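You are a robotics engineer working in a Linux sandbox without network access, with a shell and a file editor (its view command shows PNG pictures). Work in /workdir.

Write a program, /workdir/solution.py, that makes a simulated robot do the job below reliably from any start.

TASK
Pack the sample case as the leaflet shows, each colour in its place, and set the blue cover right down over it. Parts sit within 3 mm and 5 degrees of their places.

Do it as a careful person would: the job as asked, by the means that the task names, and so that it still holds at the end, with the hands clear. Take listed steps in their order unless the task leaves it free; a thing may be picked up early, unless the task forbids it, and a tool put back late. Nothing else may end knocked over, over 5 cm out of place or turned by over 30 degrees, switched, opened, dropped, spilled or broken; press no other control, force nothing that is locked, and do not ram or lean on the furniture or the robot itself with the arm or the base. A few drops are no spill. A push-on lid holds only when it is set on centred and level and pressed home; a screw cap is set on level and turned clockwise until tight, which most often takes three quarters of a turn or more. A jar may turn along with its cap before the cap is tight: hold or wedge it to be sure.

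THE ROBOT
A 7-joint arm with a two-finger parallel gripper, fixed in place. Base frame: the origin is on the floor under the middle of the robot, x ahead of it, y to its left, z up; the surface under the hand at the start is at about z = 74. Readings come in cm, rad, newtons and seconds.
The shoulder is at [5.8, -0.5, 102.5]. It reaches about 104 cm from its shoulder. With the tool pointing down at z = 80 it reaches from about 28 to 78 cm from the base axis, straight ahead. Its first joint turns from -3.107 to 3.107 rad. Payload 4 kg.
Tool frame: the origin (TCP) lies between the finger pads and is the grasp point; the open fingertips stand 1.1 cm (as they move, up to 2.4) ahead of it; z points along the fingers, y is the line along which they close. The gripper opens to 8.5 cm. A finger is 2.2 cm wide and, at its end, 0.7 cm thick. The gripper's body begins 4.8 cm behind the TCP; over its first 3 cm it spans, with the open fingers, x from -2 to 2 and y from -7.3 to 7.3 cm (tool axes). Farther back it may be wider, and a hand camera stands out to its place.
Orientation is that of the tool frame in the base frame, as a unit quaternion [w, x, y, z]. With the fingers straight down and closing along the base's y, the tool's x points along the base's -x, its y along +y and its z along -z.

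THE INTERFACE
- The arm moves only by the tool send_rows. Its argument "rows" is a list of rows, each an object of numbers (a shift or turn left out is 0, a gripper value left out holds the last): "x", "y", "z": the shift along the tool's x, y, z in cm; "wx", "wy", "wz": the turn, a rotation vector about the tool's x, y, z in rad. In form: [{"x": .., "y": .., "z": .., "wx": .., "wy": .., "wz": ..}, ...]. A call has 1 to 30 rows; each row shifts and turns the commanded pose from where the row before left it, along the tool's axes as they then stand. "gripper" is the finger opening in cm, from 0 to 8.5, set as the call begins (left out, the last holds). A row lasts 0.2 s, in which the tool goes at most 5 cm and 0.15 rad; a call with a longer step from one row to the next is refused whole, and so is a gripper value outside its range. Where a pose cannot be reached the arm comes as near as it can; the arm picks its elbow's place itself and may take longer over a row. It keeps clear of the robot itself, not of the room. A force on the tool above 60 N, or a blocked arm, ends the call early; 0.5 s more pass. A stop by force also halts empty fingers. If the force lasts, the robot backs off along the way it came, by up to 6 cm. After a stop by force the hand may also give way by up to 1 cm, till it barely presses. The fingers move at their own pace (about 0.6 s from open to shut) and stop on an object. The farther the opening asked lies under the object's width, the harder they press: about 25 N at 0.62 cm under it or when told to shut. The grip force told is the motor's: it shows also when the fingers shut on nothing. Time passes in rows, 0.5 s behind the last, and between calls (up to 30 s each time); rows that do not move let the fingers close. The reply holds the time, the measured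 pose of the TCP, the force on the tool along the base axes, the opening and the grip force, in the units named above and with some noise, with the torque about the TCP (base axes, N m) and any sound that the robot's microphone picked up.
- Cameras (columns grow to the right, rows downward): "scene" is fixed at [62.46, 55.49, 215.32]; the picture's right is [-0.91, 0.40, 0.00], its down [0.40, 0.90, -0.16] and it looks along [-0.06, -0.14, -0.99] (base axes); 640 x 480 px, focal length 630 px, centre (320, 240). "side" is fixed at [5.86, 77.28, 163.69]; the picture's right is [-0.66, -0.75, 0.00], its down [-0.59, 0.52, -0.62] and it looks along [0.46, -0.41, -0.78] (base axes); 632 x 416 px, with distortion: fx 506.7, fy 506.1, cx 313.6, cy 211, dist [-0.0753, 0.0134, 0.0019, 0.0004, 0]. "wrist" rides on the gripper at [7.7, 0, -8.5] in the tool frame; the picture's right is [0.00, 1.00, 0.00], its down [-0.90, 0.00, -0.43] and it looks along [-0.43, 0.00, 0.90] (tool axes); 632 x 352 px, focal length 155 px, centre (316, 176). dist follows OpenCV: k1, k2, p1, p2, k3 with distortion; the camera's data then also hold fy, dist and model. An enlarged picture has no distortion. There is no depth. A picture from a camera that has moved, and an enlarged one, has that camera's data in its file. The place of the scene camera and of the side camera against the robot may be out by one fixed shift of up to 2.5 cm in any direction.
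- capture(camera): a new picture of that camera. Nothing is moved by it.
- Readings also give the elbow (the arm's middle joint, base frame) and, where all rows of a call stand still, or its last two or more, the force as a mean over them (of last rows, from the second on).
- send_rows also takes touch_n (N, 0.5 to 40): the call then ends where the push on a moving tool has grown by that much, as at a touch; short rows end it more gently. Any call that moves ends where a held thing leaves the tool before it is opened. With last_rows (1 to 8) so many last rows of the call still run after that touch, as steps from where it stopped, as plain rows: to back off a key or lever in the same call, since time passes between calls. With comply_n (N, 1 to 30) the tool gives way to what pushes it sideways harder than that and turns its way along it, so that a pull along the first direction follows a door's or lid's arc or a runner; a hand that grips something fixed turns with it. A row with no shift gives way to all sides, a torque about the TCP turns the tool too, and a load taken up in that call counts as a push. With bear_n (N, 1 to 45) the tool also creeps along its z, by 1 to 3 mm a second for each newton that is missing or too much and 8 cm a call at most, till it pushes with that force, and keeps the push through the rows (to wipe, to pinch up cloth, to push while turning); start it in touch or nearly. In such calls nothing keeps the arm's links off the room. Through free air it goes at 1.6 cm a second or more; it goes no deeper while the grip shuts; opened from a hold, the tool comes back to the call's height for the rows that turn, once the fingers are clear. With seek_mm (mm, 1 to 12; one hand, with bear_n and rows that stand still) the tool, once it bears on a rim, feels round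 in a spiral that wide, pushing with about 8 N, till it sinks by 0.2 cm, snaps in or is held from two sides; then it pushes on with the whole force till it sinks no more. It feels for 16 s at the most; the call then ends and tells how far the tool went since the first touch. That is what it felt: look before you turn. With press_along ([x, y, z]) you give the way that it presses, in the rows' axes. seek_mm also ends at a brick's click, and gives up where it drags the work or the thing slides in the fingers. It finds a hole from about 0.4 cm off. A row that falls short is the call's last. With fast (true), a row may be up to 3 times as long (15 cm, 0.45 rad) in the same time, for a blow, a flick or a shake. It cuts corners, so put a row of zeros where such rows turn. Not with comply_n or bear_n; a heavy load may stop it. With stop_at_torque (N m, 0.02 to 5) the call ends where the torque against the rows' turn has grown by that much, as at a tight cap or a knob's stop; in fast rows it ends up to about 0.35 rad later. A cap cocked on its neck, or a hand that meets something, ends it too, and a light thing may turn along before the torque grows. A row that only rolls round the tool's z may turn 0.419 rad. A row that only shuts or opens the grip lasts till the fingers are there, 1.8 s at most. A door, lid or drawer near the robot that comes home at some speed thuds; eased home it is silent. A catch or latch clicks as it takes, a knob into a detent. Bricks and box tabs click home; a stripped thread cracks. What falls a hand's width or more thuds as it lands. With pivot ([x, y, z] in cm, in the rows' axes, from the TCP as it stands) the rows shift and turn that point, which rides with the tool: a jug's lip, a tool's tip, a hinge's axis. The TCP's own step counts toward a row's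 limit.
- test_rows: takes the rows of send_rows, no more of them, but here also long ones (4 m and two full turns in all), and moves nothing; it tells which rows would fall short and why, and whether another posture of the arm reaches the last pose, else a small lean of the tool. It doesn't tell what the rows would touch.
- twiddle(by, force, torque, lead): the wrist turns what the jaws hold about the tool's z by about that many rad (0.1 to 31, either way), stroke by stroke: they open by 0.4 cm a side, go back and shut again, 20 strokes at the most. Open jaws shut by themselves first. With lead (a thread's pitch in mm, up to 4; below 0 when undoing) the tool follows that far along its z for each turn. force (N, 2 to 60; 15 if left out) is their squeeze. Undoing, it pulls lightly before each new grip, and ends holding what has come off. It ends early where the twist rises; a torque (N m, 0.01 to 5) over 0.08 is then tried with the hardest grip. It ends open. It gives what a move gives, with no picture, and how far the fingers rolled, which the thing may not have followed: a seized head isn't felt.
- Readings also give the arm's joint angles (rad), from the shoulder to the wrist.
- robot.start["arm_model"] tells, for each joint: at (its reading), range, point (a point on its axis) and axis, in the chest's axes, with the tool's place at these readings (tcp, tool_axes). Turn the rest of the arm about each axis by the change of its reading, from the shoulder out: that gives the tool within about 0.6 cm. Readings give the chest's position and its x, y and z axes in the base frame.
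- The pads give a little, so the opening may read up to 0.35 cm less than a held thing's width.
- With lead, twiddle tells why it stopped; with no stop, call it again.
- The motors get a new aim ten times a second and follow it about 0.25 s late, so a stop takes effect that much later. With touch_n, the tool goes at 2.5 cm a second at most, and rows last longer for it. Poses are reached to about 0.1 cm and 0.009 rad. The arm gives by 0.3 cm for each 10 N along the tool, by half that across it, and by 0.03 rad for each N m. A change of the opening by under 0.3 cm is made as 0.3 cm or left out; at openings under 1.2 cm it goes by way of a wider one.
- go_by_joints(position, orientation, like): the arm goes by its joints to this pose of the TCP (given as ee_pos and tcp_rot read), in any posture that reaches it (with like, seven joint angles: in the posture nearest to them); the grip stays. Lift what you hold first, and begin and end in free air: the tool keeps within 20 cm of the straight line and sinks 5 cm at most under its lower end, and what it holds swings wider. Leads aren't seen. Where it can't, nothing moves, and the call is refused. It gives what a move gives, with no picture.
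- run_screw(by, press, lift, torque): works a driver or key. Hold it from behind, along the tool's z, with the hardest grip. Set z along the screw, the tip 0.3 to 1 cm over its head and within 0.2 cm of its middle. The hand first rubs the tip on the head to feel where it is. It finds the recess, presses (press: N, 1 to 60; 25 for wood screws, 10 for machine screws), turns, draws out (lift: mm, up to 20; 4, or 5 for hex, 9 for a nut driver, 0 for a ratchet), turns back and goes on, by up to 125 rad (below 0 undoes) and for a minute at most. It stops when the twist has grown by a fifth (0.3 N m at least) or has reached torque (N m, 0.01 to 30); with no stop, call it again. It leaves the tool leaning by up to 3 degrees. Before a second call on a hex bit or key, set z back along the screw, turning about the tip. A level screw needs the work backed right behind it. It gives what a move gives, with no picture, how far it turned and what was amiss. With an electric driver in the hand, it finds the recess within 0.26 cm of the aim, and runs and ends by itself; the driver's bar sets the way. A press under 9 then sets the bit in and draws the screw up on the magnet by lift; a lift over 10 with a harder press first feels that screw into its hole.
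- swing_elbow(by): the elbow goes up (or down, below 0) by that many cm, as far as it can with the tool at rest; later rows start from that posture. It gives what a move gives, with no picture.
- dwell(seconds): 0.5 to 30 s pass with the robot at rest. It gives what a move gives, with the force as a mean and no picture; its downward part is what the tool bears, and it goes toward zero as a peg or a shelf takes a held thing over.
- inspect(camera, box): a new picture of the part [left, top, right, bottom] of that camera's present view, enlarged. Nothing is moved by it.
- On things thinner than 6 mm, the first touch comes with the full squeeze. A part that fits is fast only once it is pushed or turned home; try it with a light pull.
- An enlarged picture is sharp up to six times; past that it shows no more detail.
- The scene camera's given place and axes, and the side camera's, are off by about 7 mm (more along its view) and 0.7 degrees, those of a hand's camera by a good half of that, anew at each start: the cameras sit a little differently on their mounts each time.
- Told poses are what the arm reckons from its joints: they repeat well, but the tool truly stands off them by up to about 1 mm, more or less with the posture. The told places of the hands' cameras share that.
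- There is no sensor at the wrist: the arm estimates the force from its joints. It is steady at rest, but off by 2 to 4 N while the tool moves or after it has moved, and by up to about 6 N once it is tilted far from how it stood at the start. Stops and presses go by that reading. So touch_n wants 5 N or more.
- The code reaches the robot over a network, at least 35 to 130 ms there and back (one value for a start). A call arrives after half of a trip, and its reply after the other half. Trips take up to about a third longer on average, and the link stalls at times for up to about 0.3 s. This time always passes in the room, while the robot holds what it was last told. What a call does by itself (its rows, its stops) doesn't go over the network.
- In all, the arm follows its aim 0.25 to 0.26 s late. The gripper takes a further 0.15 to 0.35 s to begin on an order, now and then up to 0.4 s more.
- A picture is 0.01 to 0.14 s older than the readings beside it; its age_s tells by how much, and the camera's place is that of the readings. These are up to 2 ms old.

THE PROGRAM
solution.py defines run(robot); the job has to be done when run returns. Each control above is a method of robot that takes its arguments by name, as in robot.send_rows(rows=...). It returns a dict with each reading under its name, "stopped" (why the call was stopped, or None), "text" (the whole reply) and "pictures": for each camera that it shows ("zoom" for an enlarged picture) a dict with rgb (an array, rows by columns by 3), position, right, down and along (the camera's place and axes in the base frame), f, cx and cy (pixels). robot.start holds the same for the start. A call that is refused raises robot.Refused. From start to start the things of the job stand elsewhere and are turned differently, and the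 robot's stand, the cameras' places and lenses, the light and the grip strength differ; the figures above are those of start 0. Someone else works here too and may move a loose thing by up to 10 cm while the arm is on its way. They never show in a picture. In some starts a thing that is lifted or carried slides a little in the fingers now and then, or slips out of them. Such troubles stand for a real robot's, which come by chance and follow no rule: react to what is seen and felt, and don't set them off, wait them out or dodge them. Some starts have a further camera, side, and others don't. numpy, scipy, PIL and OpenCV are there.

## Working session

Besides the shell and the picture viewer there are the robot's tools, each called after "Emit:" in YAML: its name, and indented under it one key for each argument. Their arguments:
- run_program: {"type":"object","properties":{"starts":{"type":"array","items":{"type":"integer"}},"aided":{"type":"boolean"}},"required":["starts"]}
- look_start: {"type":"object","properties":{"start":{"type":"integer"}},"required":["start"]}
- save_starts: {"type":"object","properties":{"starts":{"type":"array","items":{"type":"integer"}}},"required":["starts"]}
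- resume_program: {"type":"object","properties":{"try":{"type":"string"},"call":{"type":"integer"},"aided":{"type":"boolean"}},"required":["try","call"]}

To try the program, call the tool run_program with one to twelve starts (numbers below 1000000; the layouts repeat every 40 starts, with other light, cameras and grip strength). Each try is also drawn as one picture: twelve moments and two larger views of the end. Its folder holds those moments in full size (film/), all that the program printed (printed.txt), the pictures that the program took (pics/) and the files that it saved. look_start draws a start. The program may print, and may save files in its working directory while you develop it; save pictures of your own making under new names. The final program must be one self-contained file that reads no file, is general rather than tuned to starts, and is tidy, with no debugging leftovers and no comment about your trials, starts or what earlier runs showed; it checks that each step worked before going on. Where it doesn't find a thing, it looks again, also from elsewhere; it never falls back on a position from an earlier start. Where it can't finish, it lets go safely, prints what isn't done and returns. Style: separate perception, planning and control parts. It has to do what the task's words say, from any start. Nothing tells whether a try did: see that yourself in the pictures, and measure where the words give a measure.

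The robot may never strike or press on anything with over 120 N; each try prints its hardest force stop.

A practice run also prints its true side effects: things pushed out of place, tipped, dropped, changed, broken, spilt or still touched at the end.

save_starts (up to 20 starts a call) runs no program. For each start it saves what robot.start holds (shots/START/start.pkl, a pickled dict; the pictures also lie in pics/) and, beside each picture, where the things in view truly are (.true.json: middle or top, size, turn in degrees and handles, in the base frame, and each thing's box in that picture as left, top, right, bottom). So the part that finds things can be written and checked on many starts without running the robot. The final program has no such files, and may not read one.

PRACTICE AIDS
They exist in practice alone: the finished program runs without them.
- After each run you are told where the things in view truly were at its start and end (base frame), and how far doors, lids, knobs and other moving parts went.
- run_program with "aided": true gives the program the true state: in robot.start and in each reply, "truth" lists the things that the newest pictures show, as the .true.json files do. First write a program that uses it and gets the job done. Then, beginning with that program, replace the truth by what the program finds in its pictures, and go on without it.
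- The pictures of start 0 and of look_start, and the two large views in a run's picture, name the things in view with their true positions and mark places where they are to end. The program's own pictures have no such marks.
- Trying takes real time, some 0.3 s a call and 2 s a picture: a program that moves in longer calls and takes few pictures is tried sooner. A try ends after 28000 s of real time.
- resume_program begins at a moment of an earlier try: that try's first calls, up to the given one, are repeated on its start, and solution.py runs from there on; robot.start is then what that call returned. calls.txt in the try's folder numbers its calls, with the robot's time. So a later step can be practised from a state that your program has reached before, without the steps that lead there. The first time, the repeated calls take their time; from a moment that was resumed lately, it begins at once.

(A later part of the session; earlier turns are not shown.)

```bash
cd /workdir && wc -l src/*.py && cat dev/build.sh && cat src/a_base.py src/b_model.py
```

```text
  262 src/a_base.py
  242 src/b_model.py
  234 src/c_view.py
  353 src/d_scene.py
  175 src/e_plan.py
  202 src/f_grasp.py
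  137 src/g_control.py
  385 src/h_job.py
 1990 total
#!/bin/bash
# usage: build.sh [extra files...]
cd /workdir; cat src/*.py "$@" > solution.py; python3 -c "import ast;ast.parse(open('/workdir/solution.py').read())" && wc -l solution.py
"""Pack the sample case as its leaflet shows and set the cover down over it.

Lengths are in cm, angles in rad, poses are 4x4 matrices in the robot's base frame.
The frame of every thing lies in the middle of its underside, with z up.
"""
from dataclasses import dataclass, replace
from functools import cache
from itertools import islice, permutations, product

import cv2
import numpy as np
from scipy.optimize import least_squares
from scipy.spatial import ConvexHull
from scipy.spatial.transform import Rotation

# =============================================================================
# The things of the job
# =============================================================================

NOMINAL_TABLE = 74.0
LOOKOUT = 34.0                                  # height over the table that clears the leaflet
SEATED = 0.2                                    # a thing this near the bottom of its seat is home

PLINTH = (25.3, 16.1, 1.2)
BLOCK = (24.4, 15.2, 1.4)
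DECK = PLINTH[2] + BLOCK[2]                     # height of the case's upper face
HOLES = [(3.8 * i - 9.5, 4.7) for i in range(6)]
HOLE_RADIUS = 1.34
SLOTS = [(-8.0, 1.2 - 2.4 * i) for i in range(4)]
SLOT = (5.1, 0.69)
PEGS = [(0.2, -2.8), (7.8, -2.8)]
PEG = (0.8, 0.8, 2.4)

SIZES = {"bobbin": (2.6, 2.6, 5.2), "reel": (5.4, 5.4, 2.0), "card": (5.0, 0.7, 5.6),
         "cover": (25.18, 15.98, 6.98)}
LABELS = {"bobbin": (0.29, 0.37, 1.08), "reel": (0.42, 1.12, 2.29)}   # radii: bore, ring, label
# A flange's height, rounding and shade, and the radius of the winding between the two.
FLANGES = {"bobbin": (0.5, 0.3, "wood", 1.24), "reel": (0.25, 0.08, "white", 2.55)}
WOOL_ROUNDING = 0.19
CARD_FOOT = (4.9, 0.5, 1.8)
HANDLE = (7.0, 1.8, 2.2)

RACK = (17.5, 8.0, 1.55)
RACK_SLOTS = [4.5 * i - 6.75 for i in range(4)]
RACK_FLOOR = 0.55

SHEET = (42.0, 29.7)
SHEET_SLOPE = np.radians(60.0)
SHEET_FOOT = 0.8
# Outlines of the leaflet's drawings, anticlockwise, from the sheet's middle.
SHEET_DRAWINGS = [
    [(-10.77, 5.28), (-18.51, 6.36), (-19.66, 2.6), (-11.66, 1.3), (-10.61, 4.91)],
    [(-9.61, 1.71), (-1.58, 0.61), (-0.53, 4.26)], [(0.48, 1.96), (8.51, 0.86), (9.56, 4.53)],
    [(13.21, 3.39), (11.72, -0.11)], [(-11.65, -11.68), (-10.6, -8.34)],
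    [(-0.54, -6.74), (-8.53, -5.57), (-9.63, -8.95), (-9.6, -10.63)],
    [(9.57, -5.96), (1.56, -4.81), (0.48, -8.11), (0.5, -10.14), (8.5, -11.3), (9.56, -7.9)],
    [(19.65, -5.79), (10.57, -5.79), (10.57, -11.5), (19.65, -11.5), (19.65, -5.79)]]
# Where the leaflet draws the part for each place, and the half size of the patch to be read.
SHEET_PARTS = {
    "bobbin": ([(-7.75, 6.37), (-6.55, 6.21), (-5.33, 6.02), (5.94, 6.11), (7.15, 5.95),
                (8.34, 5.76)], (0.25, 0.5)),
    "card": ([(15.35, 6.91), (14.9, 5.98), (14.4, 5.15), (14.1, 3.77)], (0.5, 0.15)),
    "reel": ([(-15.31, -8.29), (-12.89, -8.62)], (0.65, 0.4))}

PALETTE = {"bobbin": ("red", "orange", "yellow", "green", "blue", "purple"),
           "card": ("teal", "brown", "pink", "cream"), "reel": ("red", "green")}
# Hue in degrees, saturation and value; then how far each may be off (the value as a logarithm).
SHADES = {
    "red": (3, 0.72, 0.55, 11, 0.27, 1.3), "orange": (21, 0.78, 0.7, 9, 0.18, 1.2),
    "yellow": (46, 0.78, 0.7, 10, 0.2, 1.2), "green": (122, 0.52, 0.42, 42, 0.3, 1.3),
    "blue": (226, 0.58, 0.42, 26, 0.42, 1.4), "purple": (282, 0.52, 0.45, 30, 0.3, 1.3),
    "teal": (184, 0.7, 0.42, 24, 0.38, 1.2), "pink": (338, 0.48, 0.6, 22, 0.25, 1.1),
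    "brown": (17, 0.48, 0.25, 24, 0.26, 0.8), "cream": (42, 0.17, 0.7, 90, 0.16, 0.8),
    "wood": (34, 0.48, 0.75, 11, 0.2, 0.8), "dark": (20, 0.35, 0.15, 999, 9, 1.0),
    "white": (50, 0.04, 0.8, 999, 0.15, 0.6),
}


class Trouble(Exception):
    """A step could not be done as planned."""


# =============================================================================
# Geometry
# =============================================================================

UP = np.array([0.0, 0.0, 1.0])
FINGERS_DOWN = np.diag([-1.0, 1.0, -1.0])


def unit(v):
    return v / np.maximum(np.linalg.norm(v, axis=-1, keepdims=True), 1e-9)


def wrap(angle, period=2 * np.pi):
    return (angle + period / 2) % period - period / 2


def pose(position=(0, 0, 0), axes=np.eye(3)):
    result = np.eye(4)
    result[:3, :3], result[:3, 3] = axes, position
    return result


def turn(rotation_vector):
    return cv2.Rodrigues(np.asarray(rotation_vector, float))[0]


def upright(position, yaw=0.0):
    return pose(position, turn(yaw * UP))


def inverse(frame):
    return np.linalg.inv(frame)


def place(frame, points):
    return np.asarray(points, float) @ frame[:3, :3].T + frame[:3, 3]


def raised(frame, by):
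    return pose(frame[:3, 3] + by * UP, frame[:3, :3])


def nudged(frame, step):
    """The frame shifted and turned along its own axes by (x, y, z, wx, wy, wz)."""
    return frame @ pose(step[:3], turn(step[3:]))


def step_between(start, end):
    change = inverse(start) @ end
    return np.r_[change[:3, 3], Rotation.from_matrix(change[:3, :3]).as_rotvec()]


def yaw_of(frame):
    return np.arctan2(frame[1, 0], frame[0, 0])


def lean_of(frame):
    return np.arccos(np.clip(frame[2, 2], -1, 1))


def hand_axes(yaw, tilt, roll=0.0):
    """Tool axes with the fingers leaning by tilt toward the heading yaw.

    The camera sits on the side opposite to yaw, so a negative tilt puts it on top.
    """
    return turn(yaw * UP) @ turn((0, -tilt, 0)) @ turn((roll, 0, 0)) @ FINGERS_DOWN


def hand_angles(frame):
    yaw, pitch, roll = Rotation.from_matrix(frame[:3, :3] @ FINGERS_DOWN).as_euler("ZYX")
    return yaw, -pitch, roll


@dataclass
class Solid:
    """A box, or a cylinder along z, about the origin of its frame."""
    frame: np.ndarray
    half: np.ndarray
    round: bool = False

    @classmethod
    def standing(cls, frame, size, at=(0, 0, 0), round=False):
        half = np.array(size) / 2
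        return cls(frame @ pose(np.add(at, half * UP)), half, round)

    @classmethod
    def spanning(cls, x, y, z):
        low, high = np.sort(np.array([x, y, z], float)).T
        return cls(pose((low + high) / 2), (high - low) / 2)

    def moved(self, frame):
        return Solid(frame @ self.frame, self.half, self.round)

    def distance(self, points):
        local = np.abs((points - self.frame[:3, 3]) @ self.frame[:3, :3])
        if self.round:
            local = np.stack([np.hypot(local[..., 0], local[..., 1]), local[..., 2]], -1)
        over = local - (self.half[1:] if self.round else self.half)
        return np.linalg.norm(np.maximum(over, 0), axis=-1) + np.minimum(over.max(-1), 0)

    def may_hide(self, eye, points):
        """A quick test: whether the solid comes near the cone from eye round the points."""
        if not len(points):
            return False
        sights, way = unit(points - eye), self.frame[:3, 3] - eye
        size = (np.linalg.norm(self.half) + 0.3) / np.linalg.norm(way)
        return size > 1 or (sights @ unit(way)).max() > np.sqrt(1 - size ** 2)

    def hides(self, eye, points, margin=0.0):
        """Which of the points lie behind this solid, grown by margin, as seen from eye."""
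        back = inverse(self.frame)
        start, half = place(back, eye), self.half + margin
        way = place(back, points) - start
        way = np.where(np.abs(way) < 1e-9, 1e-9, way)
        ends = np.stack([(-half - start) / way, (half - start) / way])
        enter, leave = ends.min(0).max(-1), ends.max(0).min(-1)
        if self.round:
            a, b = (way[..., :2] ** 2).sum(-1), way[..., :2] @ start[:2]
            root = np.sqrt(np.maximum(b * b - a * (start[:2] @ start[:2] - half[0] ** 2), 0))
            enter, leave = np.maximum(enter, (-b - root) / a), np.minimum(leave, (root - b) / a)
        return (enter < leave) & (enter < 1) & (leave > 0)

    def skin(self, spacing):
        """Points spread over the surface."""
        ticks = [np.linspace(-h, h, int(np.ceil(2 * h / spacing)) + 1) for h in self.half]
        grid = np.array(list(product(*ticks)))
        grid = grid[(np.abs(grid) > self.half - 1e-6).any(1)]
        if self.round:
            radius = np.maximum(np.hypot(grid[:, :1], grid[:, 1:2]), 1e-9)
            grid[:, :2] *= np.minimum(1, self.half[0] / radius)
        return place(self.frame, grid)


def skin_of(solids, spacing):
    return np.vstack([solid.skin(spacing) for solid in solids])


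def corners_of(solids):
    return skin_of(solids, 100.0)


def clearance(points, obstacles):
    """The least distance between the points and any of the solids."""
    points = points.reshape(-1, 3)
    least = 10.0
    for solid in obstacles:
        near = np.abs(points - solid.frame[:3, 3]).max(1) < np.linalg.norm(solid.half) + least
        if near.any():
            least = min(least, solid.distance(points[near]).min())
    return least


def fingertip(opening):
    """How far the fingertips stand ahead of the TCP; they swing forward as they close."""
    return 1.1 + 0.93 * (np.sqrt(5.715 ** 2 - (opening / 2 - 0.49) ** 2) - 4.305)


def finger_solids(opening):
    tip, gap = fingertip(opening), opening / 2
    shapes = [((-1.1, 1.1), (0, 0.7), (tip - 3.75, tip)),
              ((-0.75, 0.75), (0.7, 1.3), (tip - 3.75, tip - 0.25))]
    return [Solid.spanning(x, side * (gap + np.array(y)), z)
            for x, y, z in shapes for side in (-1, 1)]


def body_solids(opening):
    knuckle, gap = fingertip(opening) - 3.75, opening / 2
    links = [((-1.4, 1.4), (gap + 0.1, gap + 1.6), (knuckle - 1.2, knuckle)),
             ((-1.5, 1.5), (gap + 1.0, gap + 3.1), (knuckle - 2.5, knuckle - 0.5)),
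             ((-2.0, 2.0), (0.4 * gap + 0.3, 5.0 + 0.55 * gap), (-10.0, knuckle - 1.7))]
    return ([Solid.spanning(x, side * np.array(y), z) for x, y, z in links for side in (-1, 1)]
            + [Solid.spanning((-2.0, 2.0), (-3.8, 3.8), (-9.0, -5.5)),
               Solid(pose((0, 0, -20.0)), np.array([4.0, 4.0, 11.5]), True),
               Solid.spanning((-5.4, -3.0), (-1.7, 1.7), (-13.0, -9.0))])


CAMERA_SOLIDS = [Solid.spanning((6.4, 10.0), (-1.6, 1.6), (-11.8, -8.2)),
                 Solid.spanning((3.5, 7.8), (-4.6, 4.6), (-18.5, -14.0))]


# =============================================================================
# Perception: how the things look
# =============================================================================
# An edge is a row of numbers: a point, the edge's direction, the side that counts as outside,
# the radius it is rounded by, and the change of colour toward the outside (zero if unknown).

ANY = np.zeros(3)


def tone(shade):
    return np.sqrt(cv2.cvtColor(np.float32([[SHADES[shade][:3]]]), cv2.COLOR_HSV2RGB)[0, 0])


def change(inside, outside):
    return unit(tone(outside) - tone(inside))


def likeness(hsv, shade):
    """From 0 to 1: how well colours, given as hue, saturation and value, go by that name."""
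    hue, saturation, value, *leeway = SHADES[shade]
    misses = (wrap(hsv[..., 0] - hue, 360), hsv[..., 1] - saturation,
              np.log((hsv[..., 2] + 0.01) / value))
    return 1 / (1 + sum(np.square(np.square(miss / limit)) for miss, limit in zip(misses, leeway)))


def edge_rows(points, along, side, rounding, contrast):
    columns = (points, along, side, [rounding], contrast)
    return np.hstack([np.broadcast_to(c, (len(points), np.shape(c)[-1])) for c in columns])


def spokes(count):
    angles = (np.arange(count) + 0.5) * 2 * np.pi / count
    return np.stack([np.cos(angles), np.sin(angles), 0 * angles], 1)


def ring(centre, radius, count, contrast=ANY, side=(1, 0), rounding=0.0):
    out = spokes(count)
    return edge_rows(np.add(centre, radius * out), np.cross(UP, out),
                     unit(side[0] * out + side[1] * UP), rounding, contrast)


def stroke(start, end, side, spacing, contrast=ANY, rounding=0.0):
    way = np.subtract(end, start)
    count = max(1, round(np.linalg.norm(way) / spacing))
    points = start + np.outer(0.06 + 0.88 * (np.arange(count) + 0.5) / count, way)
    return edge_rows(points, unit(way), unit(np.array(side, float)), rounding, contrast)


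def polygon(corners, spacing, contrast=ANY, closed=True):
    """Level edges through corners that run anticlockwise."""
    corners = np.array(corners, float)
    sides = list(zip(corners, np.roll(corners, -1, 0)))[:None if closed else -1]
    return np.vstack([stroke(a, b, np.cross(b - a, UP), spacing, contrast) for a, b in sides])


def rectangle(size, centre=(0, 0, 0)):
    signs = np.array([(-1, -1, 0), (1, -1, 0), (1, 1, 0), (-1, 1, 0)])
    return centre + signs * (size[0] / 2, size[1] / 2, 0)


def box_edges(size, base, spacing, rounding=0.0, underside=True):
    core, middle, axes = np.array(size) / 2 - rounding, (base + size[2] / 2) * UP, np.eye(3)
    edges = []
    for k, first, second in product(range(3), (-1, 1), (-1, 1)):
        side = first * axes[k - 1] + second * axes[k - 2]
        if underside or side[2] >= 0:
            edges.append(stroke(middle + (side - axes[k]) * core, middle + (side + axes[k]) * core,
                                side, spacing, rounding=rounding))
    return np.vstack(edges)


def barrel_edges(radius, low, high, spacing):
    return np.vstack([stroke(low * UP, high * UP, side, spacing, rounding=radius)
                      for side in spokes(4)])


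def lattice(xs, ys, zs):
    return np.array(list(product(xs, ys, zs)), float)


def patch(points, normals=UP):
    """Swatch points with the normals of the face they lie on; zero for points beside a thing."""
    return np.hstack([points, np.broadcast_to(normals, np.shape(points))])


def carried(frame, rows, vectors):
    """Rows that begin with a point and further vectors, moved by frame."""
    rows, width = rows.copy(), 3 + 3 * vectors
    rows[:, :width] = (rows[:, :width].reshape(-1, 3) @ frame[:3, :3].T).reshape(-1, width)
    rows[:, :3] += frame[:3, 3]
    return rows


@dataclass
class Shape:
    """Edges, solids, and points that show a shade (sign 1) or cannot show it (sign -1)."""
    edges: np.ndarray
    solids: list
    swatches: list

    def moved(self, frame):
        return Shape(carried(frame, self.edges, 2), [solid.moved(frame) for solid in self.solids],
                     [(shade, sign, carried(frame, at, 1)) for shade, sign, at in self.swatches])

    def __add__(self, other):
        return Shape(np.vstack([self.edges, other.edges]), self.solids + other.solids,
                     self.swatches + other.swatches)


def spool_shape(kind, colour):
    """A bobbin or a reel: a wound barrel between two flanges that carry a round label."""
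    size, (bore, hub, label) = SIZES[kind], LABELS[kind]
    radius, height = size[0] / 2, size[2]
    flange, rounding, ground, winding = FLANGES[kind]
    edges = [barrel_edges(winding, flange, height - flange, 0.35)]
    swatch = [patch(radius * spokes(8) + z * height * UP, spokes(8)) for z in (0.35, 0.65)]
    for z, up in ((0.0, -1), (height, 1)):
        edges += [ring(z * UP, bore, 8, change("dark", ground)),
                  ring(z * UP, label, 20, change(colour, ground)),
                  ring((z - up * rounding) * UP, radius - rounding, 24, ANY, (1, up), rounding),
                  ring((z - up * flange) * UP, radius, 16, change(colour, ground), (0, up))]
        if hub > 2 * bore:
            edges.append(ring(z * UP, hub, 16, change(ground, colour)))
        swatch.append(patch((hub + label) / 2 * spokes(8) + z * UP, up * UP))
    around = patch(np.vstack([(radius + 0.6) * spokes(8) + z * UP for z in (0, height)]), ANY)
    return Shape(np.vstack(edges), [Solid.standing(np.eye(4), size, round=True)],
                 [(colour, 1, np.vstack(swatch)), (colour, -1, around)])


def card_shape(colour):
    width, thickness, height = SIZES["card"]
    foot = CARD_FOOT[2]
    wool = (width, thickness, height - foot)
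    edges = [box_edges(wool, foot, 0.3, WOOL_ROUNDING, False), box_edges(CARD_FOOT, 0.0, 0.4)]
    edges[1] = edges[1][edges[1][:, 2] < foot - 0.01]
    hem = polygon(rectangle((width - 0.1, thickness - 0.1), (foot + 0.04) * UP), 0.3,
                  change(colour, "wood") if colour else ANY)
    hem[:, 6:9] = -UP
    swatch = [patch(lattice((-1.8, -0.6, 0.6, 1.8), [0], [height]))]
    for side, heights in product((-1, 1), [(height - 2.8, height - 0.8)]):
        swatch += [patch(lattice((-1.7, 0, 1.7), [side * thickness / 2], heights), (0, side, 0)),
                   patch(lattice([side * width / 2], [0], heights), (side, 0, 0))]
    return Shape(np.vstack([*edges, hem]),
                 [Solid.standing(np.eye(4), wool, foot * UP), Solid.standing(np.eye(4), CARD_FOOT)],
                 [(colour, 1, np.vstack(swatch))] if colour else [])


def surround(size, height):
    x, y = size[0] / 2, size[1] / 2
    return patch(np.vstack([lattice((-x - 1.2, x + 1.2), (-0.6 * y, 0.6 * y), [height]),
                            lattice((-0.7 * x, 0, 0.7 * x), (-y - 1.2, y + 1.2), [height])]), ANY)


def case_shape():
    into_light = change("dark", "wood")
    edges = [ring((x, y, DECK), HOLE_RADIUS, 20, into_light) for x, y in HOLES]
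    edges += [polygon(rectangle(SLOT, (x, y, DECK)), 0.7, into_light) for x, y in SLOTS]
    edges += [polygon(rectangle(BLOCK, DECK * UP), 0.8), box_edges(PLINTH, 0.0, 2.0)]
    solids = [Solid.standing(np.eye(4), PLINTH), Solid.standing(np.eye(4), BLOCK, PLINTH[2] * UP)]
    solids += [Solid.standing(np.eye(4), PEG, (x, y, DECK), True) for x, y in PEGS]
    return Shape(np.vstack(edges), solids,
                 [("wood", 1, patch(lattice((-11.4, -4, 4, 11.4), (-6.8, -2, 2.4, 6.8), [DECK]))),
                  ("dark", 1, patch([(x, y, DECK) for x, y in HOLES])),
                  ("wood", -1, surround(PLINTH, DECK))])


def rack_shape():
    card_top = RACK_FLOOR + SIZES["card"][2]
    return Shape(box_edges(RACK, 0.0, 0.6), [Solid.standing(np.eye(4), RACK)],
                 [("wood", 1, patch(lattice((-8, -4.5, -2, 2, 4.5, 8), (-3.3, 3.3), [RACK[2]]))),
                  ("wood", -1, patch(lattice(RACK_SLOTS, (-1.5, 1.5), [card_top]))),
                  ("wood", -1, surround(RACK, RACK[2]))])


def cover_shape():
    size = SIZES["cover"]
    top = size[2]
    return Shape(np.vstack([box_edges(size, 0.0, 0.6), box_edges(HANDLE, top, 0.6, 0.27, False)]),
                 [Solid.standing(np.eye(4), size), Solid.standing(np.eye(4), HANDLE, top * UP)],
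                 [("blue", 1, patch(lattice((-11.3, -6, 6, 11.3), (-6.8, -3, 3, 6.8), [top]))),
                  ("blue", -1, patch(lattice((-2.4, 0, 2.4), [0], [top + HANDLE[2]]))),
                  ("blue", -1, surround(size, top))])


SHEET_ON_EASEL = pose(SHEET_FOOT * UP, turn((SHEET_SLOPE, 0, 0))) @ pose((0, SHEET[1] / 2, 0))


def leaflet_shape():
    """The sheet on its easel. Its frame lies on the table, under the sheet's lower edge."""
    edges = [polygon([(x, y, 0) for x, y in corners], 0.6, change("dark", "white"), False)
             for corners in SHEET_DRAWINGS]
    sheet = Shape(np.vstack([*edges, polygon(rectangle(SHEET), 4.0)]),
                  [Solid.standing(np.eye(4), (*SHEET, 1.0), -UP)],
                  [("blue", 1, patch(lattice((-7.5, -2.5, 2.5, 7.5, 12, 18), (-7, -9.6), [0]))),
                   ("white", 1, patch(lattice((-6, 2, 8, 12, 18), (-3.7, -13.2), [0])))])
    return sheet.moved(SHEET_ON_EASEL)


@cache
def shape_of(kind, colour=""):
    if kind in LABELS:
        return spool_shape(kind, colour)
    if kind == "card":
        return card_shape(colour)
    return {"case": case_shape, "rack": rack_shape, "cover": cover_shape,
            "leaflet": leaflet_shape}[kind]()


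@dataclass(eq=False)
class Thing:
    kind: str
    colour: str = ""
    frame: np.ndarray = None            # None while nobody knows where it is
    seat: int = None                    # which place of its kind it has in the case
    packed: bool = False

    def __str__(self):
        return f"{self.colour} {self.kind}".strip()

    @property
    def shape(self):
        return shape_of(self.kind, self.colour)

    @property
    def middle(self):
        return SIZES[self.kind][2] / 2 * UP

    @property
    def grain(self):
        """The step in which it is searched for."""
        return 0.25 if self.colour else 0.6

    def solids(self):
        return [] if self.frame is None else [s.moved(self.frame) for s in self.shape.solids]

    def seat_in_case(self):
        if self.kind == "cover":
            return pose((0, 0, PLINTH[2]))
        spots = {"bobbin": HOLES, "card": SLOTS, "reel": PEGS}[self.kind]
        return pose((*spots[self.seat], DECK if self.kind == "reel" else PLINTH[2]))
```

```bash
cd /workdir && cat src/h_job.py
```

```text
class Pilot:
    """Takes the hand, and the thing it holds, about the table and clear of everything."""

    def __init__(self, hand, scene):
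        self.hand, self.arm, self.scene = hand, hand.arm, scene
        self.held, self.grasp = None, None

    def held_frame(self):
        return self.hand.frame @ inverse(self.grasp.hand)

    def _skin(self):
        skin = hand_skin(self.hand.opening)
        if self.held:
            load = place(inverse(self.grasp.hand), skin_of(self.held.shape.solids, 2.0))
            skin = np.vstack([skin, load])
        return skin

    def floor(self):
        """The height above which the hand and its load pass over everything but the leaflet."""
        tops = [self.scene.table + (7.0 if self.held is self.scene.cover else 9.2)]
        tops += [corners_of([solid])[:, 2].max()
                 for solid in self.scene.solids(self.scene.leaflet, self.held)]
        return max(tops) + 1.5

    def over(self, frame):
        return aloft(frame, self._skin(), self.floor())

    def rise(self):
        top = self.over(self.hand.aim)
        if top[2, 3] > self.hand.aim[2, 3] + 0.3:
            self.hand.follow(eased(self.hand.aim, top))

    def travel(self, target):
        """Go up, and over everything, to the place above target."""
        hand, target = self.hand, self.over(target)
        self.rise()
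        if np.abs(target - hand.aim).max() < 0.01:
            return
        if hand.elbow_up():
            for frames in islice(routes(self.arm, hand.aim, target, self._skin(),
                                        self.scene.solids(self.held), self.floor()), 5):
                if hand.can_follow(frames):
                    hand.follow(frames + [target])
                    return
        lookout = self.scene.table + LOOKOUT
        for lift in (1.0, 0.7, 0.4):
            stop = raised(hand.aim, lift * max(0.0, lookout - hand.aim[2, 3]))
            frames = line(hand.aim, self.arm.drawn_in(stop, 62), 2.0)
            if hand.can_follow(frames):
                hand.follow(frames)
                break
        stops = [self.arm.drawn_in(raised(target, lift * max(0.0, lookout - target[2, 3])), 62)
                 for lift in (1.0, 0.7, 0.4)]
        hand.swing_to(next((stop for stop in stops if self.arm.ease(stop) > 0), stops[-1]))
        hand.go(target)

    def look_at(self, points, distance, facing=UP, spin=np.pi):
        """Bring the hand camera in front of the points and take a picture of them."""
        for frame in viewpoints(self.arm, points, distance, self.scene.solids(self.held),
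                                self.floor() + 1.0, facing, spin):
            self.travel(frame)
            return self.hand.picture(points)
        raise Trouble("there is no place to look from")


# =============================================================================
# The job
# =============================================================================


class Scout:
    """Goes and looks: keeps the scene up to date."""
    # Radius, azimuth from the middle of the work area and tilt (degrees) of the places to look from.
    SURVEY = [(40, 17, 0), (40, -38, 0), (62, -38, -22), (62, -9, -22), (62, 20, -22)]
    WIDER = [(62, 48, -22), (42, 62, 0), (50, 5, 0), (50, -22, 0), (42, -80, 0), (62, -66, -22)]

    def __init__(self, pilot, overhead):
        self.pilot, self.hand, self.arm, self.scene = pilot, pilot.hand, pilot.arm, pilot.scene
        eye, along = np.array(overhead["position"]), np.array(overhead["along"])
        self.heading = self.arm.polar(eye + along * (NOMINAL_TABLE - eye[2]) / along[2])[1]

    def _view_from(self, radius, offset, tilt):
        azimuth = self.heading + np.radians(offset)
        self.pilot.travel(pose(self.arm.point(radius, azimuth, self.scene.table + LOOKOUT),
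                               hand_axes(azimuth + np.pi, np.radians(tilt))))
        return self.hand.picture(box=self.hand.window)

    def survey(self):
        """Find all things, and on the way find out how the hand camera really sits."""
        scene, wider = self.scene, list(self.WIDER)
        views = [self._view_from(*stop) for stop in self.SURVEY]

        def find(things, slack):
            missing = scene.search_all(views, things, slack)
            while missing and wider:
                views.append(self._view_from(*wider.pop(0)))
                missing = scene.search_all(views[-1:], missing, slack)

        find([scene.leaflet, scene.case, scene.cover, scene.rack], 0.7)
        if scene.case.frame is None or scene.leaflet.frame is None:
            raise Trouble("the case or the leaflet was not found")
        self._calibrate(views)
        for thing in (scene.leaflet, scene.cover, scene.rack):
            if thing.frame is not None:
                scene.search(views, thing, corners_of(thing.solids()).mean(0), 14.0)
        find(scene.parts, 0.05)
        scene.area = ConvexHull(corners_of(scene.solids())[:, :2]).equations

    def _calibrate(self, survey_views):
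        case, views = self.scene.case, []
        for side, spin in ((1.2, 4.4), (-1.2, 1.9), (np.pi, np.pi), (0.0, 1.0), (2.4, 5.2)):
            azimuth = self.arm.polar(case.frame[:3, 3])[1] + np.pi + side
            facing = unit(UP + 0.55 * np.array([np.cos(azimuth), np.sin(azimuth), 0]))
            views.append(self.pilot.look_at(corners_of(case.solids()), 27.0, facing, spin))
            before = case.frame
            if not self.scene.search(views[-1:], case, case.frame[:3, 3], 3.0, 0.7):
                self.find_again(case, 0.7)
            if np.linalg.norm(case.frame[:2, 3] - before[:2, 3]) > 2.0:
                views, survey_views = views[-1:], []
        found = calibrate(views + survey_views, self.scene)
        if found is None:
            raise Trouble("the hand camera could not be calibrated")
        self.hand.mount_error, case.frame, _ = found
        self.scene.table = case.frame[2, 3]
        for view in survey_views:
            view.correct(self.hand.mount_error)

    def read_leaflet(self):
        for distance, rise, spin in ((36, 0.4, np.pi), (30, 0.0, 2.4), (42, 0.9, 3.9)):
            sheet = self.scene.leaflet.frame @ SHEET_ON_EASEL
            views = [self.pilot.look_at(place(sheet, rectangle((40, 21), (0, -2, 0))), distance,
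                                        unit(sheet[:3, 2] + rise * UP), spin)]
            for size, middle in (((26, 6), (4, 5.5, 0)), ((12, 8), (-13, -8, 0))):
                views.append(self.hand.picture(place(sheet, rectangle(size, middle))))
            if self.scene.read_leaflet(views):
                return
            self.scene.search(views[:1], self.scene.leaflet, sheet[:3, 3], 25.0)
        raise Trouble("the leaflet could not be read")

    def _wide_views(self, thing):
        """Views round the place where the thing was last known, then of the whole table."""
        if thing.frame is not None:
            last = np.r_[corners_of(thing.solids()).mean(0)[:2], self.scene.table]
            for distance, spin in ((30, np.pi), (42, 1.7), (42, 4.6)):
                yield self.pilot.look_at(last + 0.45 * distance * spokes(8), distance, UP, spin)
        for stop in self.SURVEY + self.WIDER:
            yield self._view_from(*stop)

    def _look_closely(self, thing, point):
        size = 18.0 if thing is self.scene.cover else 7.5
        azimuth = self.arm.polar(point)[1] + np.pi
        views = [self.pilot.look_at(point + size * spokes(8), 15 + size, unit(UP + 0.6 * np.array(
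            [np.cos(azimuth + side), np.sin(azimuth + side), 0]) * slant), spin)
            for side, slant, spin in ((0, 0, np.pi), (1.2, 1, 4.2), (-1.2, 1, 2.1))]
        return self.scene.search_fallen(views, thing, point)

    def find_again(self, thing, slack=0.05):
        """Search till the thing is found. One that can be carried may lie anywhere and anyhow."""
        scene, checked = self.scene, []
        for view in self._wide_views(thing):
            if thing.kind not in SIZES:
                if scene.search([view], thing, slack=slack):
                    return
                continue
            for point in scene.suspects(view, thing)[:2]:
                if all(np.linalg.norm(point - other) > 4.0 for other in checked):
                    checked.append(point)
                    if self._look_closely(thing, point + UP):
                        return
        raise Trouble(f"the {thing} was not found")

    def check_round(self, thing, middle):
        """From above the thing, see that it and its loose neighbours are where they were."""
        scene = self.scene
        view = self.hand.picture(middle + (16 if thing is scene.cover else 9) * spokes(8))
        moved = [other for other in (scene.case, scene.cover, *scene.parts)
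                 if other is not thing and other.frame is not None and not other.packed
                 and clearance(middle, other.solids()) < 10
                 and scene.share_in_view(view, other) > 0.6 and not scene.confirm(view, other, 0.6)]
        if not scene.confirm(view, thing, 0.6):
            moved.append(thing)
        for other in moved:
            if not scene.search([view], other, other.frame[:3, 3], 14.0, sure=0.65):
                self.find_again(other)
        if moved:
            raise Trouble(f"the {moved[0]} has moved")

    def misplaced(self, things):
        """Those of the packed things that do not sit in their places."""
        case, views = self.scene.case, []
        for side, spin in ((-1, np.pi), (1, np.pi)):
            facing = unit(UP + 0.5 * side * case.frame[:3, 0] - 0.3 * case.frame[:3, 1])
            views.append(self.pilot.look_at(corners_of(case.solids() + things[-1].solids()), 30.0,
                                            facing, spin))
        if not self.scene.confirm(views[-1], case, 0.4):
            self.find_again(case)
            return self.misplaced(things)
        return [thing for thing in things if not self.scene.seated(views, thing)]


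class Packer:
    """Does the job, step by step, and checks each step."""

    def __init__(self, robot):
        self.scene, self.hand = Scene(), Hand(robot, Arm(robot.start))
        self.planner, self.pilot = Planner(self.hand.arm, self.scene), Pilot(self.hand, self.scene)
        self.scout = Scout(self.pilot, robot.start["pictures"]["scene"])

    def _holds(self):
        width = self.pilot.grasp.width
        return abs(self.hand.opening - width + 0.1) < min(0.45, width / 2)

    def _check_hold(self, *also):
        """Take a picture of the held thing, and of the points, and see how it sits in the hand."""
        pilot, thing = self.pilot, self.pilot.held
        thing.frame = pilot.held_frame()
        view = self.hand.picture(np.vstack([corners_of(thing.solids()), *also]))
        result = self._holds() and self.scene.in_hand(view, thing, pilot.grasp)
        if not result or result.support < 0.35:
            raise Trouble(f"the {thing} is not held as it should be")
        thing.frame = result.frame
        pilot.grasp = replace(pilot.grasp, hand=inverse(result.frame) @ view.hand)
        return view

    def take(self, thing, grasp, frame):
        """Pick a thing up. frame is the one of its equivalent frames that the grasp is meant for."""
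        hand, pilot = self.hand, self.pilot
        thing.frame = frame
        pilot.rise()
        hand.grip(grasp.approach)
        pilot.travel(frame @ grasp.hand)
        self.scout.check_round(thing, place(frame, grasp.contact))
        target = thing.frame @ grasp.hand
        above = aloft(target, finger_skin(grasp.approach),
                      corners_of(thing.solids())[:, 2].max() + 0.8)
        hand.go(raised(target, hand.aim[2, 3] - target[2, 3]))
        if hand.feel(above, 12, 0.5) or hand.feel(target, 10, 0.3):
            raise Trouble(f"the fingers met something on their way to the {thing}")
        hand.grip(0.0)
        hold = centred(inverse(hand.frame) @ thing.frame, grasp)
        pilot.held, pilot.grasp, thing.packed = thing, replace(grasp, hand=inverse(hold)), False
        try:
            self._check_hold()
        except Trouble:
            self.let_go()
            raise
        pilot.rise()

    def let_go(self):
        pilot = self.pilot
        pilot.held.frame, pilot.held = pilot.held_frame(), None
        self.hand.grip(min(max(pilot.grasp.release, self.hand.opening + 0.4), 8.5))
        pilot.rise()

    def _stance(self, frames):
        """Of the frames for the held thing, the one that suits the hand best."""
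        pilot = self.pilot
        _, frame = self.planner.best_stance(pilot.held, pilot.grasp, frames)
        if frame is None:
            raise Trouble(f"the {pilot.held} cannot be set down as it is held")
        return frame

    def _approach(self, holder, seat):
        """Bring the held thing over its seat, with the holder freshly seen. Tells the way to sit."""
        pilot, scene, thing = self.pilot, self.scene, self.pilot.held
        for _ in range(4):
            goal = self._stance(equivalents(thing.kind, holder.frame @ seat))
            stop, before = pilot.over(goal @ pilot.grasp.hand), holder.frame
            pilot.travel(self.planner.sidelong(thing, pilot.grasp, stop)
                         if thing is scene.cover else stop)
            view = self._check_hold(corners_of(holder.solids()))
            if not (scene.confirm(view, holder, 0.6)
                    or scene.search([view], holder, holder.frame[:3, 3], 14.0)):
                self.scout.find_again(holder)
            seat = inverse(before) @ goal
            target = pilot.over(holder.frame @ seat @ pilot.grasp.hand)
            if np.abs(target - stop).max() < 0.4:
                pilot.travel(target)
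                return seat
        raise Trouble(f"the {thing} could not be brought over its place")

    def insert(self, holder, seat, depth):
        """Lower the held thing by depth into its seat, given in the holder's frame, and let go."""
        hand, pilot, thing = self.hand, self.pilot, self.pilot.held
        seat = self._approach(holder, seat)

        def target(height):
            return raised(holder.frame @ seat, height) @ pilot.grasp.hand

        def gap():
            return pilot.held_frame()[2, 3] - (holder.frame @ seat)[2, 3]

        if hand.feel(target(depth + 0.6), 12, 0.5):
            raise Trouble(f"the {thing} met something above its place")
        for search_mm in (2, 3, 4):
            view = self._check_hold(place(holder.frame @ seat, 4.5 * spokes(8) + depth * UP))
            if thing is not self.scene.cover and not self.scene.confirm(view, holder, 0.3, CLOSE_BY):
                raise Trouble(f"the {holder} is not under the {thing}")
            hand.go(target(depth + 0.35))
            hand.feel(target(-0.2), 8, 0.1)
            if gap() > SEATED:
                hand.seek(8, search_mm)
            if gap() < SEATED:
                self.let_go()
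                thing.frame = holder.frame @ seat
                return
            hand.go(raised(hand.aim, depth + 0.6 - gap()), 0.4)
        raise Trouble(f"the {thing} would not go into its place")

    def set_down(self, frames):
        """Stand the held thing on the table, in the one of the frames that suits best."""
        goal = self._stance(frames)
        self.pilot.travel(goal @ self.pilot.grasp.hand)
        self._check_hold()
        if not self.hand.feel(raised(goal, 1.0) @ self.pilot.grasp.hand, 12, 0.5):
            self.hand.feel(raised(goal, -0.3) @ self.pilot.grasp.hand, 7, 0.1)
        self.let_go()

    def put_aside(self):
        """Free the hand: a card goes back into the rack, anything else onto the table."""
        thing = self.pilot.held
        self.pilot.rise()
        if thing.kind == "card":
            self.insert(self.scene.rack, self.scene.free_rack_seat(), RACK[2] - RACK_FLOOR)
        else:
            self.set_down(self.planner.parking(thing, self.pilot.grasp))

    def _recover(self):
        """After a step has failed, get back to empty fingers above the table."""
        pilot, thing = self.pilot, self.pilot.held
        self.hand.wait(1.0)
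        if thing and self.hand.opening < min(0.45, pilot.grasp.width / 2):
            self.let_go()
            self.scout.find_again(thing)
        elif thing:
            self.put_aside()
        pilot.rise()

    def _bring_home(self, thing):
        scene, seat = self.scene, thing.seat_in_case()
        if thing.frame is None:
            self.scout.find_again(thing)
        goal = scene.case.frame @ seat
        plan = self.planner.transfer(thing, goal)
        if plan is None:
            *plan, stop = self.planner.stopover(thing, goal)
            self.take(thing, *plan)
            self.set_down(equivalents(thing.kind, stop, True))
            return
        self.take(thing, *plan)
        self.insert(scene.case, seat, PEG[2] if thing.kind == "reel" else BLOCK[2])
        thing.packed = True
        if thing is scene.cover:
            thing.packed = not self.scout.misplaced([thing])
        else:
            view = self.hand.picture(corners_of(scene.case.solids() + thing.solids()))
            thing.packed = bool(scene.confirm(view, scene.case, 0.4) and scene.seated([view], thing))

    def pack(self, thing):
        for _ in range(6):
            try:
                self._bring_home(thing)
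            except Trouble as trouble:
                print(f"Trying again: {trouble}.")
                self._recover()
            if thing.packed:
                return
        raise Trouble(f"the {thing} could not be put in its place")

    def work(self):
        scene = self.scene
        self.scout.survey()
        self.scout.read_leaflet()
        parts = sorted(scene.parts, key=lambda part: (list(PALETTE).index(part.kind), part.seat))
        for part in parts:
            self.pack(part)
        for part in self.scout.misplaced(parts):
            part.packed = False
            self.pack(part)
        self.pack(scene.cover)


def run(robot):
    packer = Packer(robot)
    packer.work()
```

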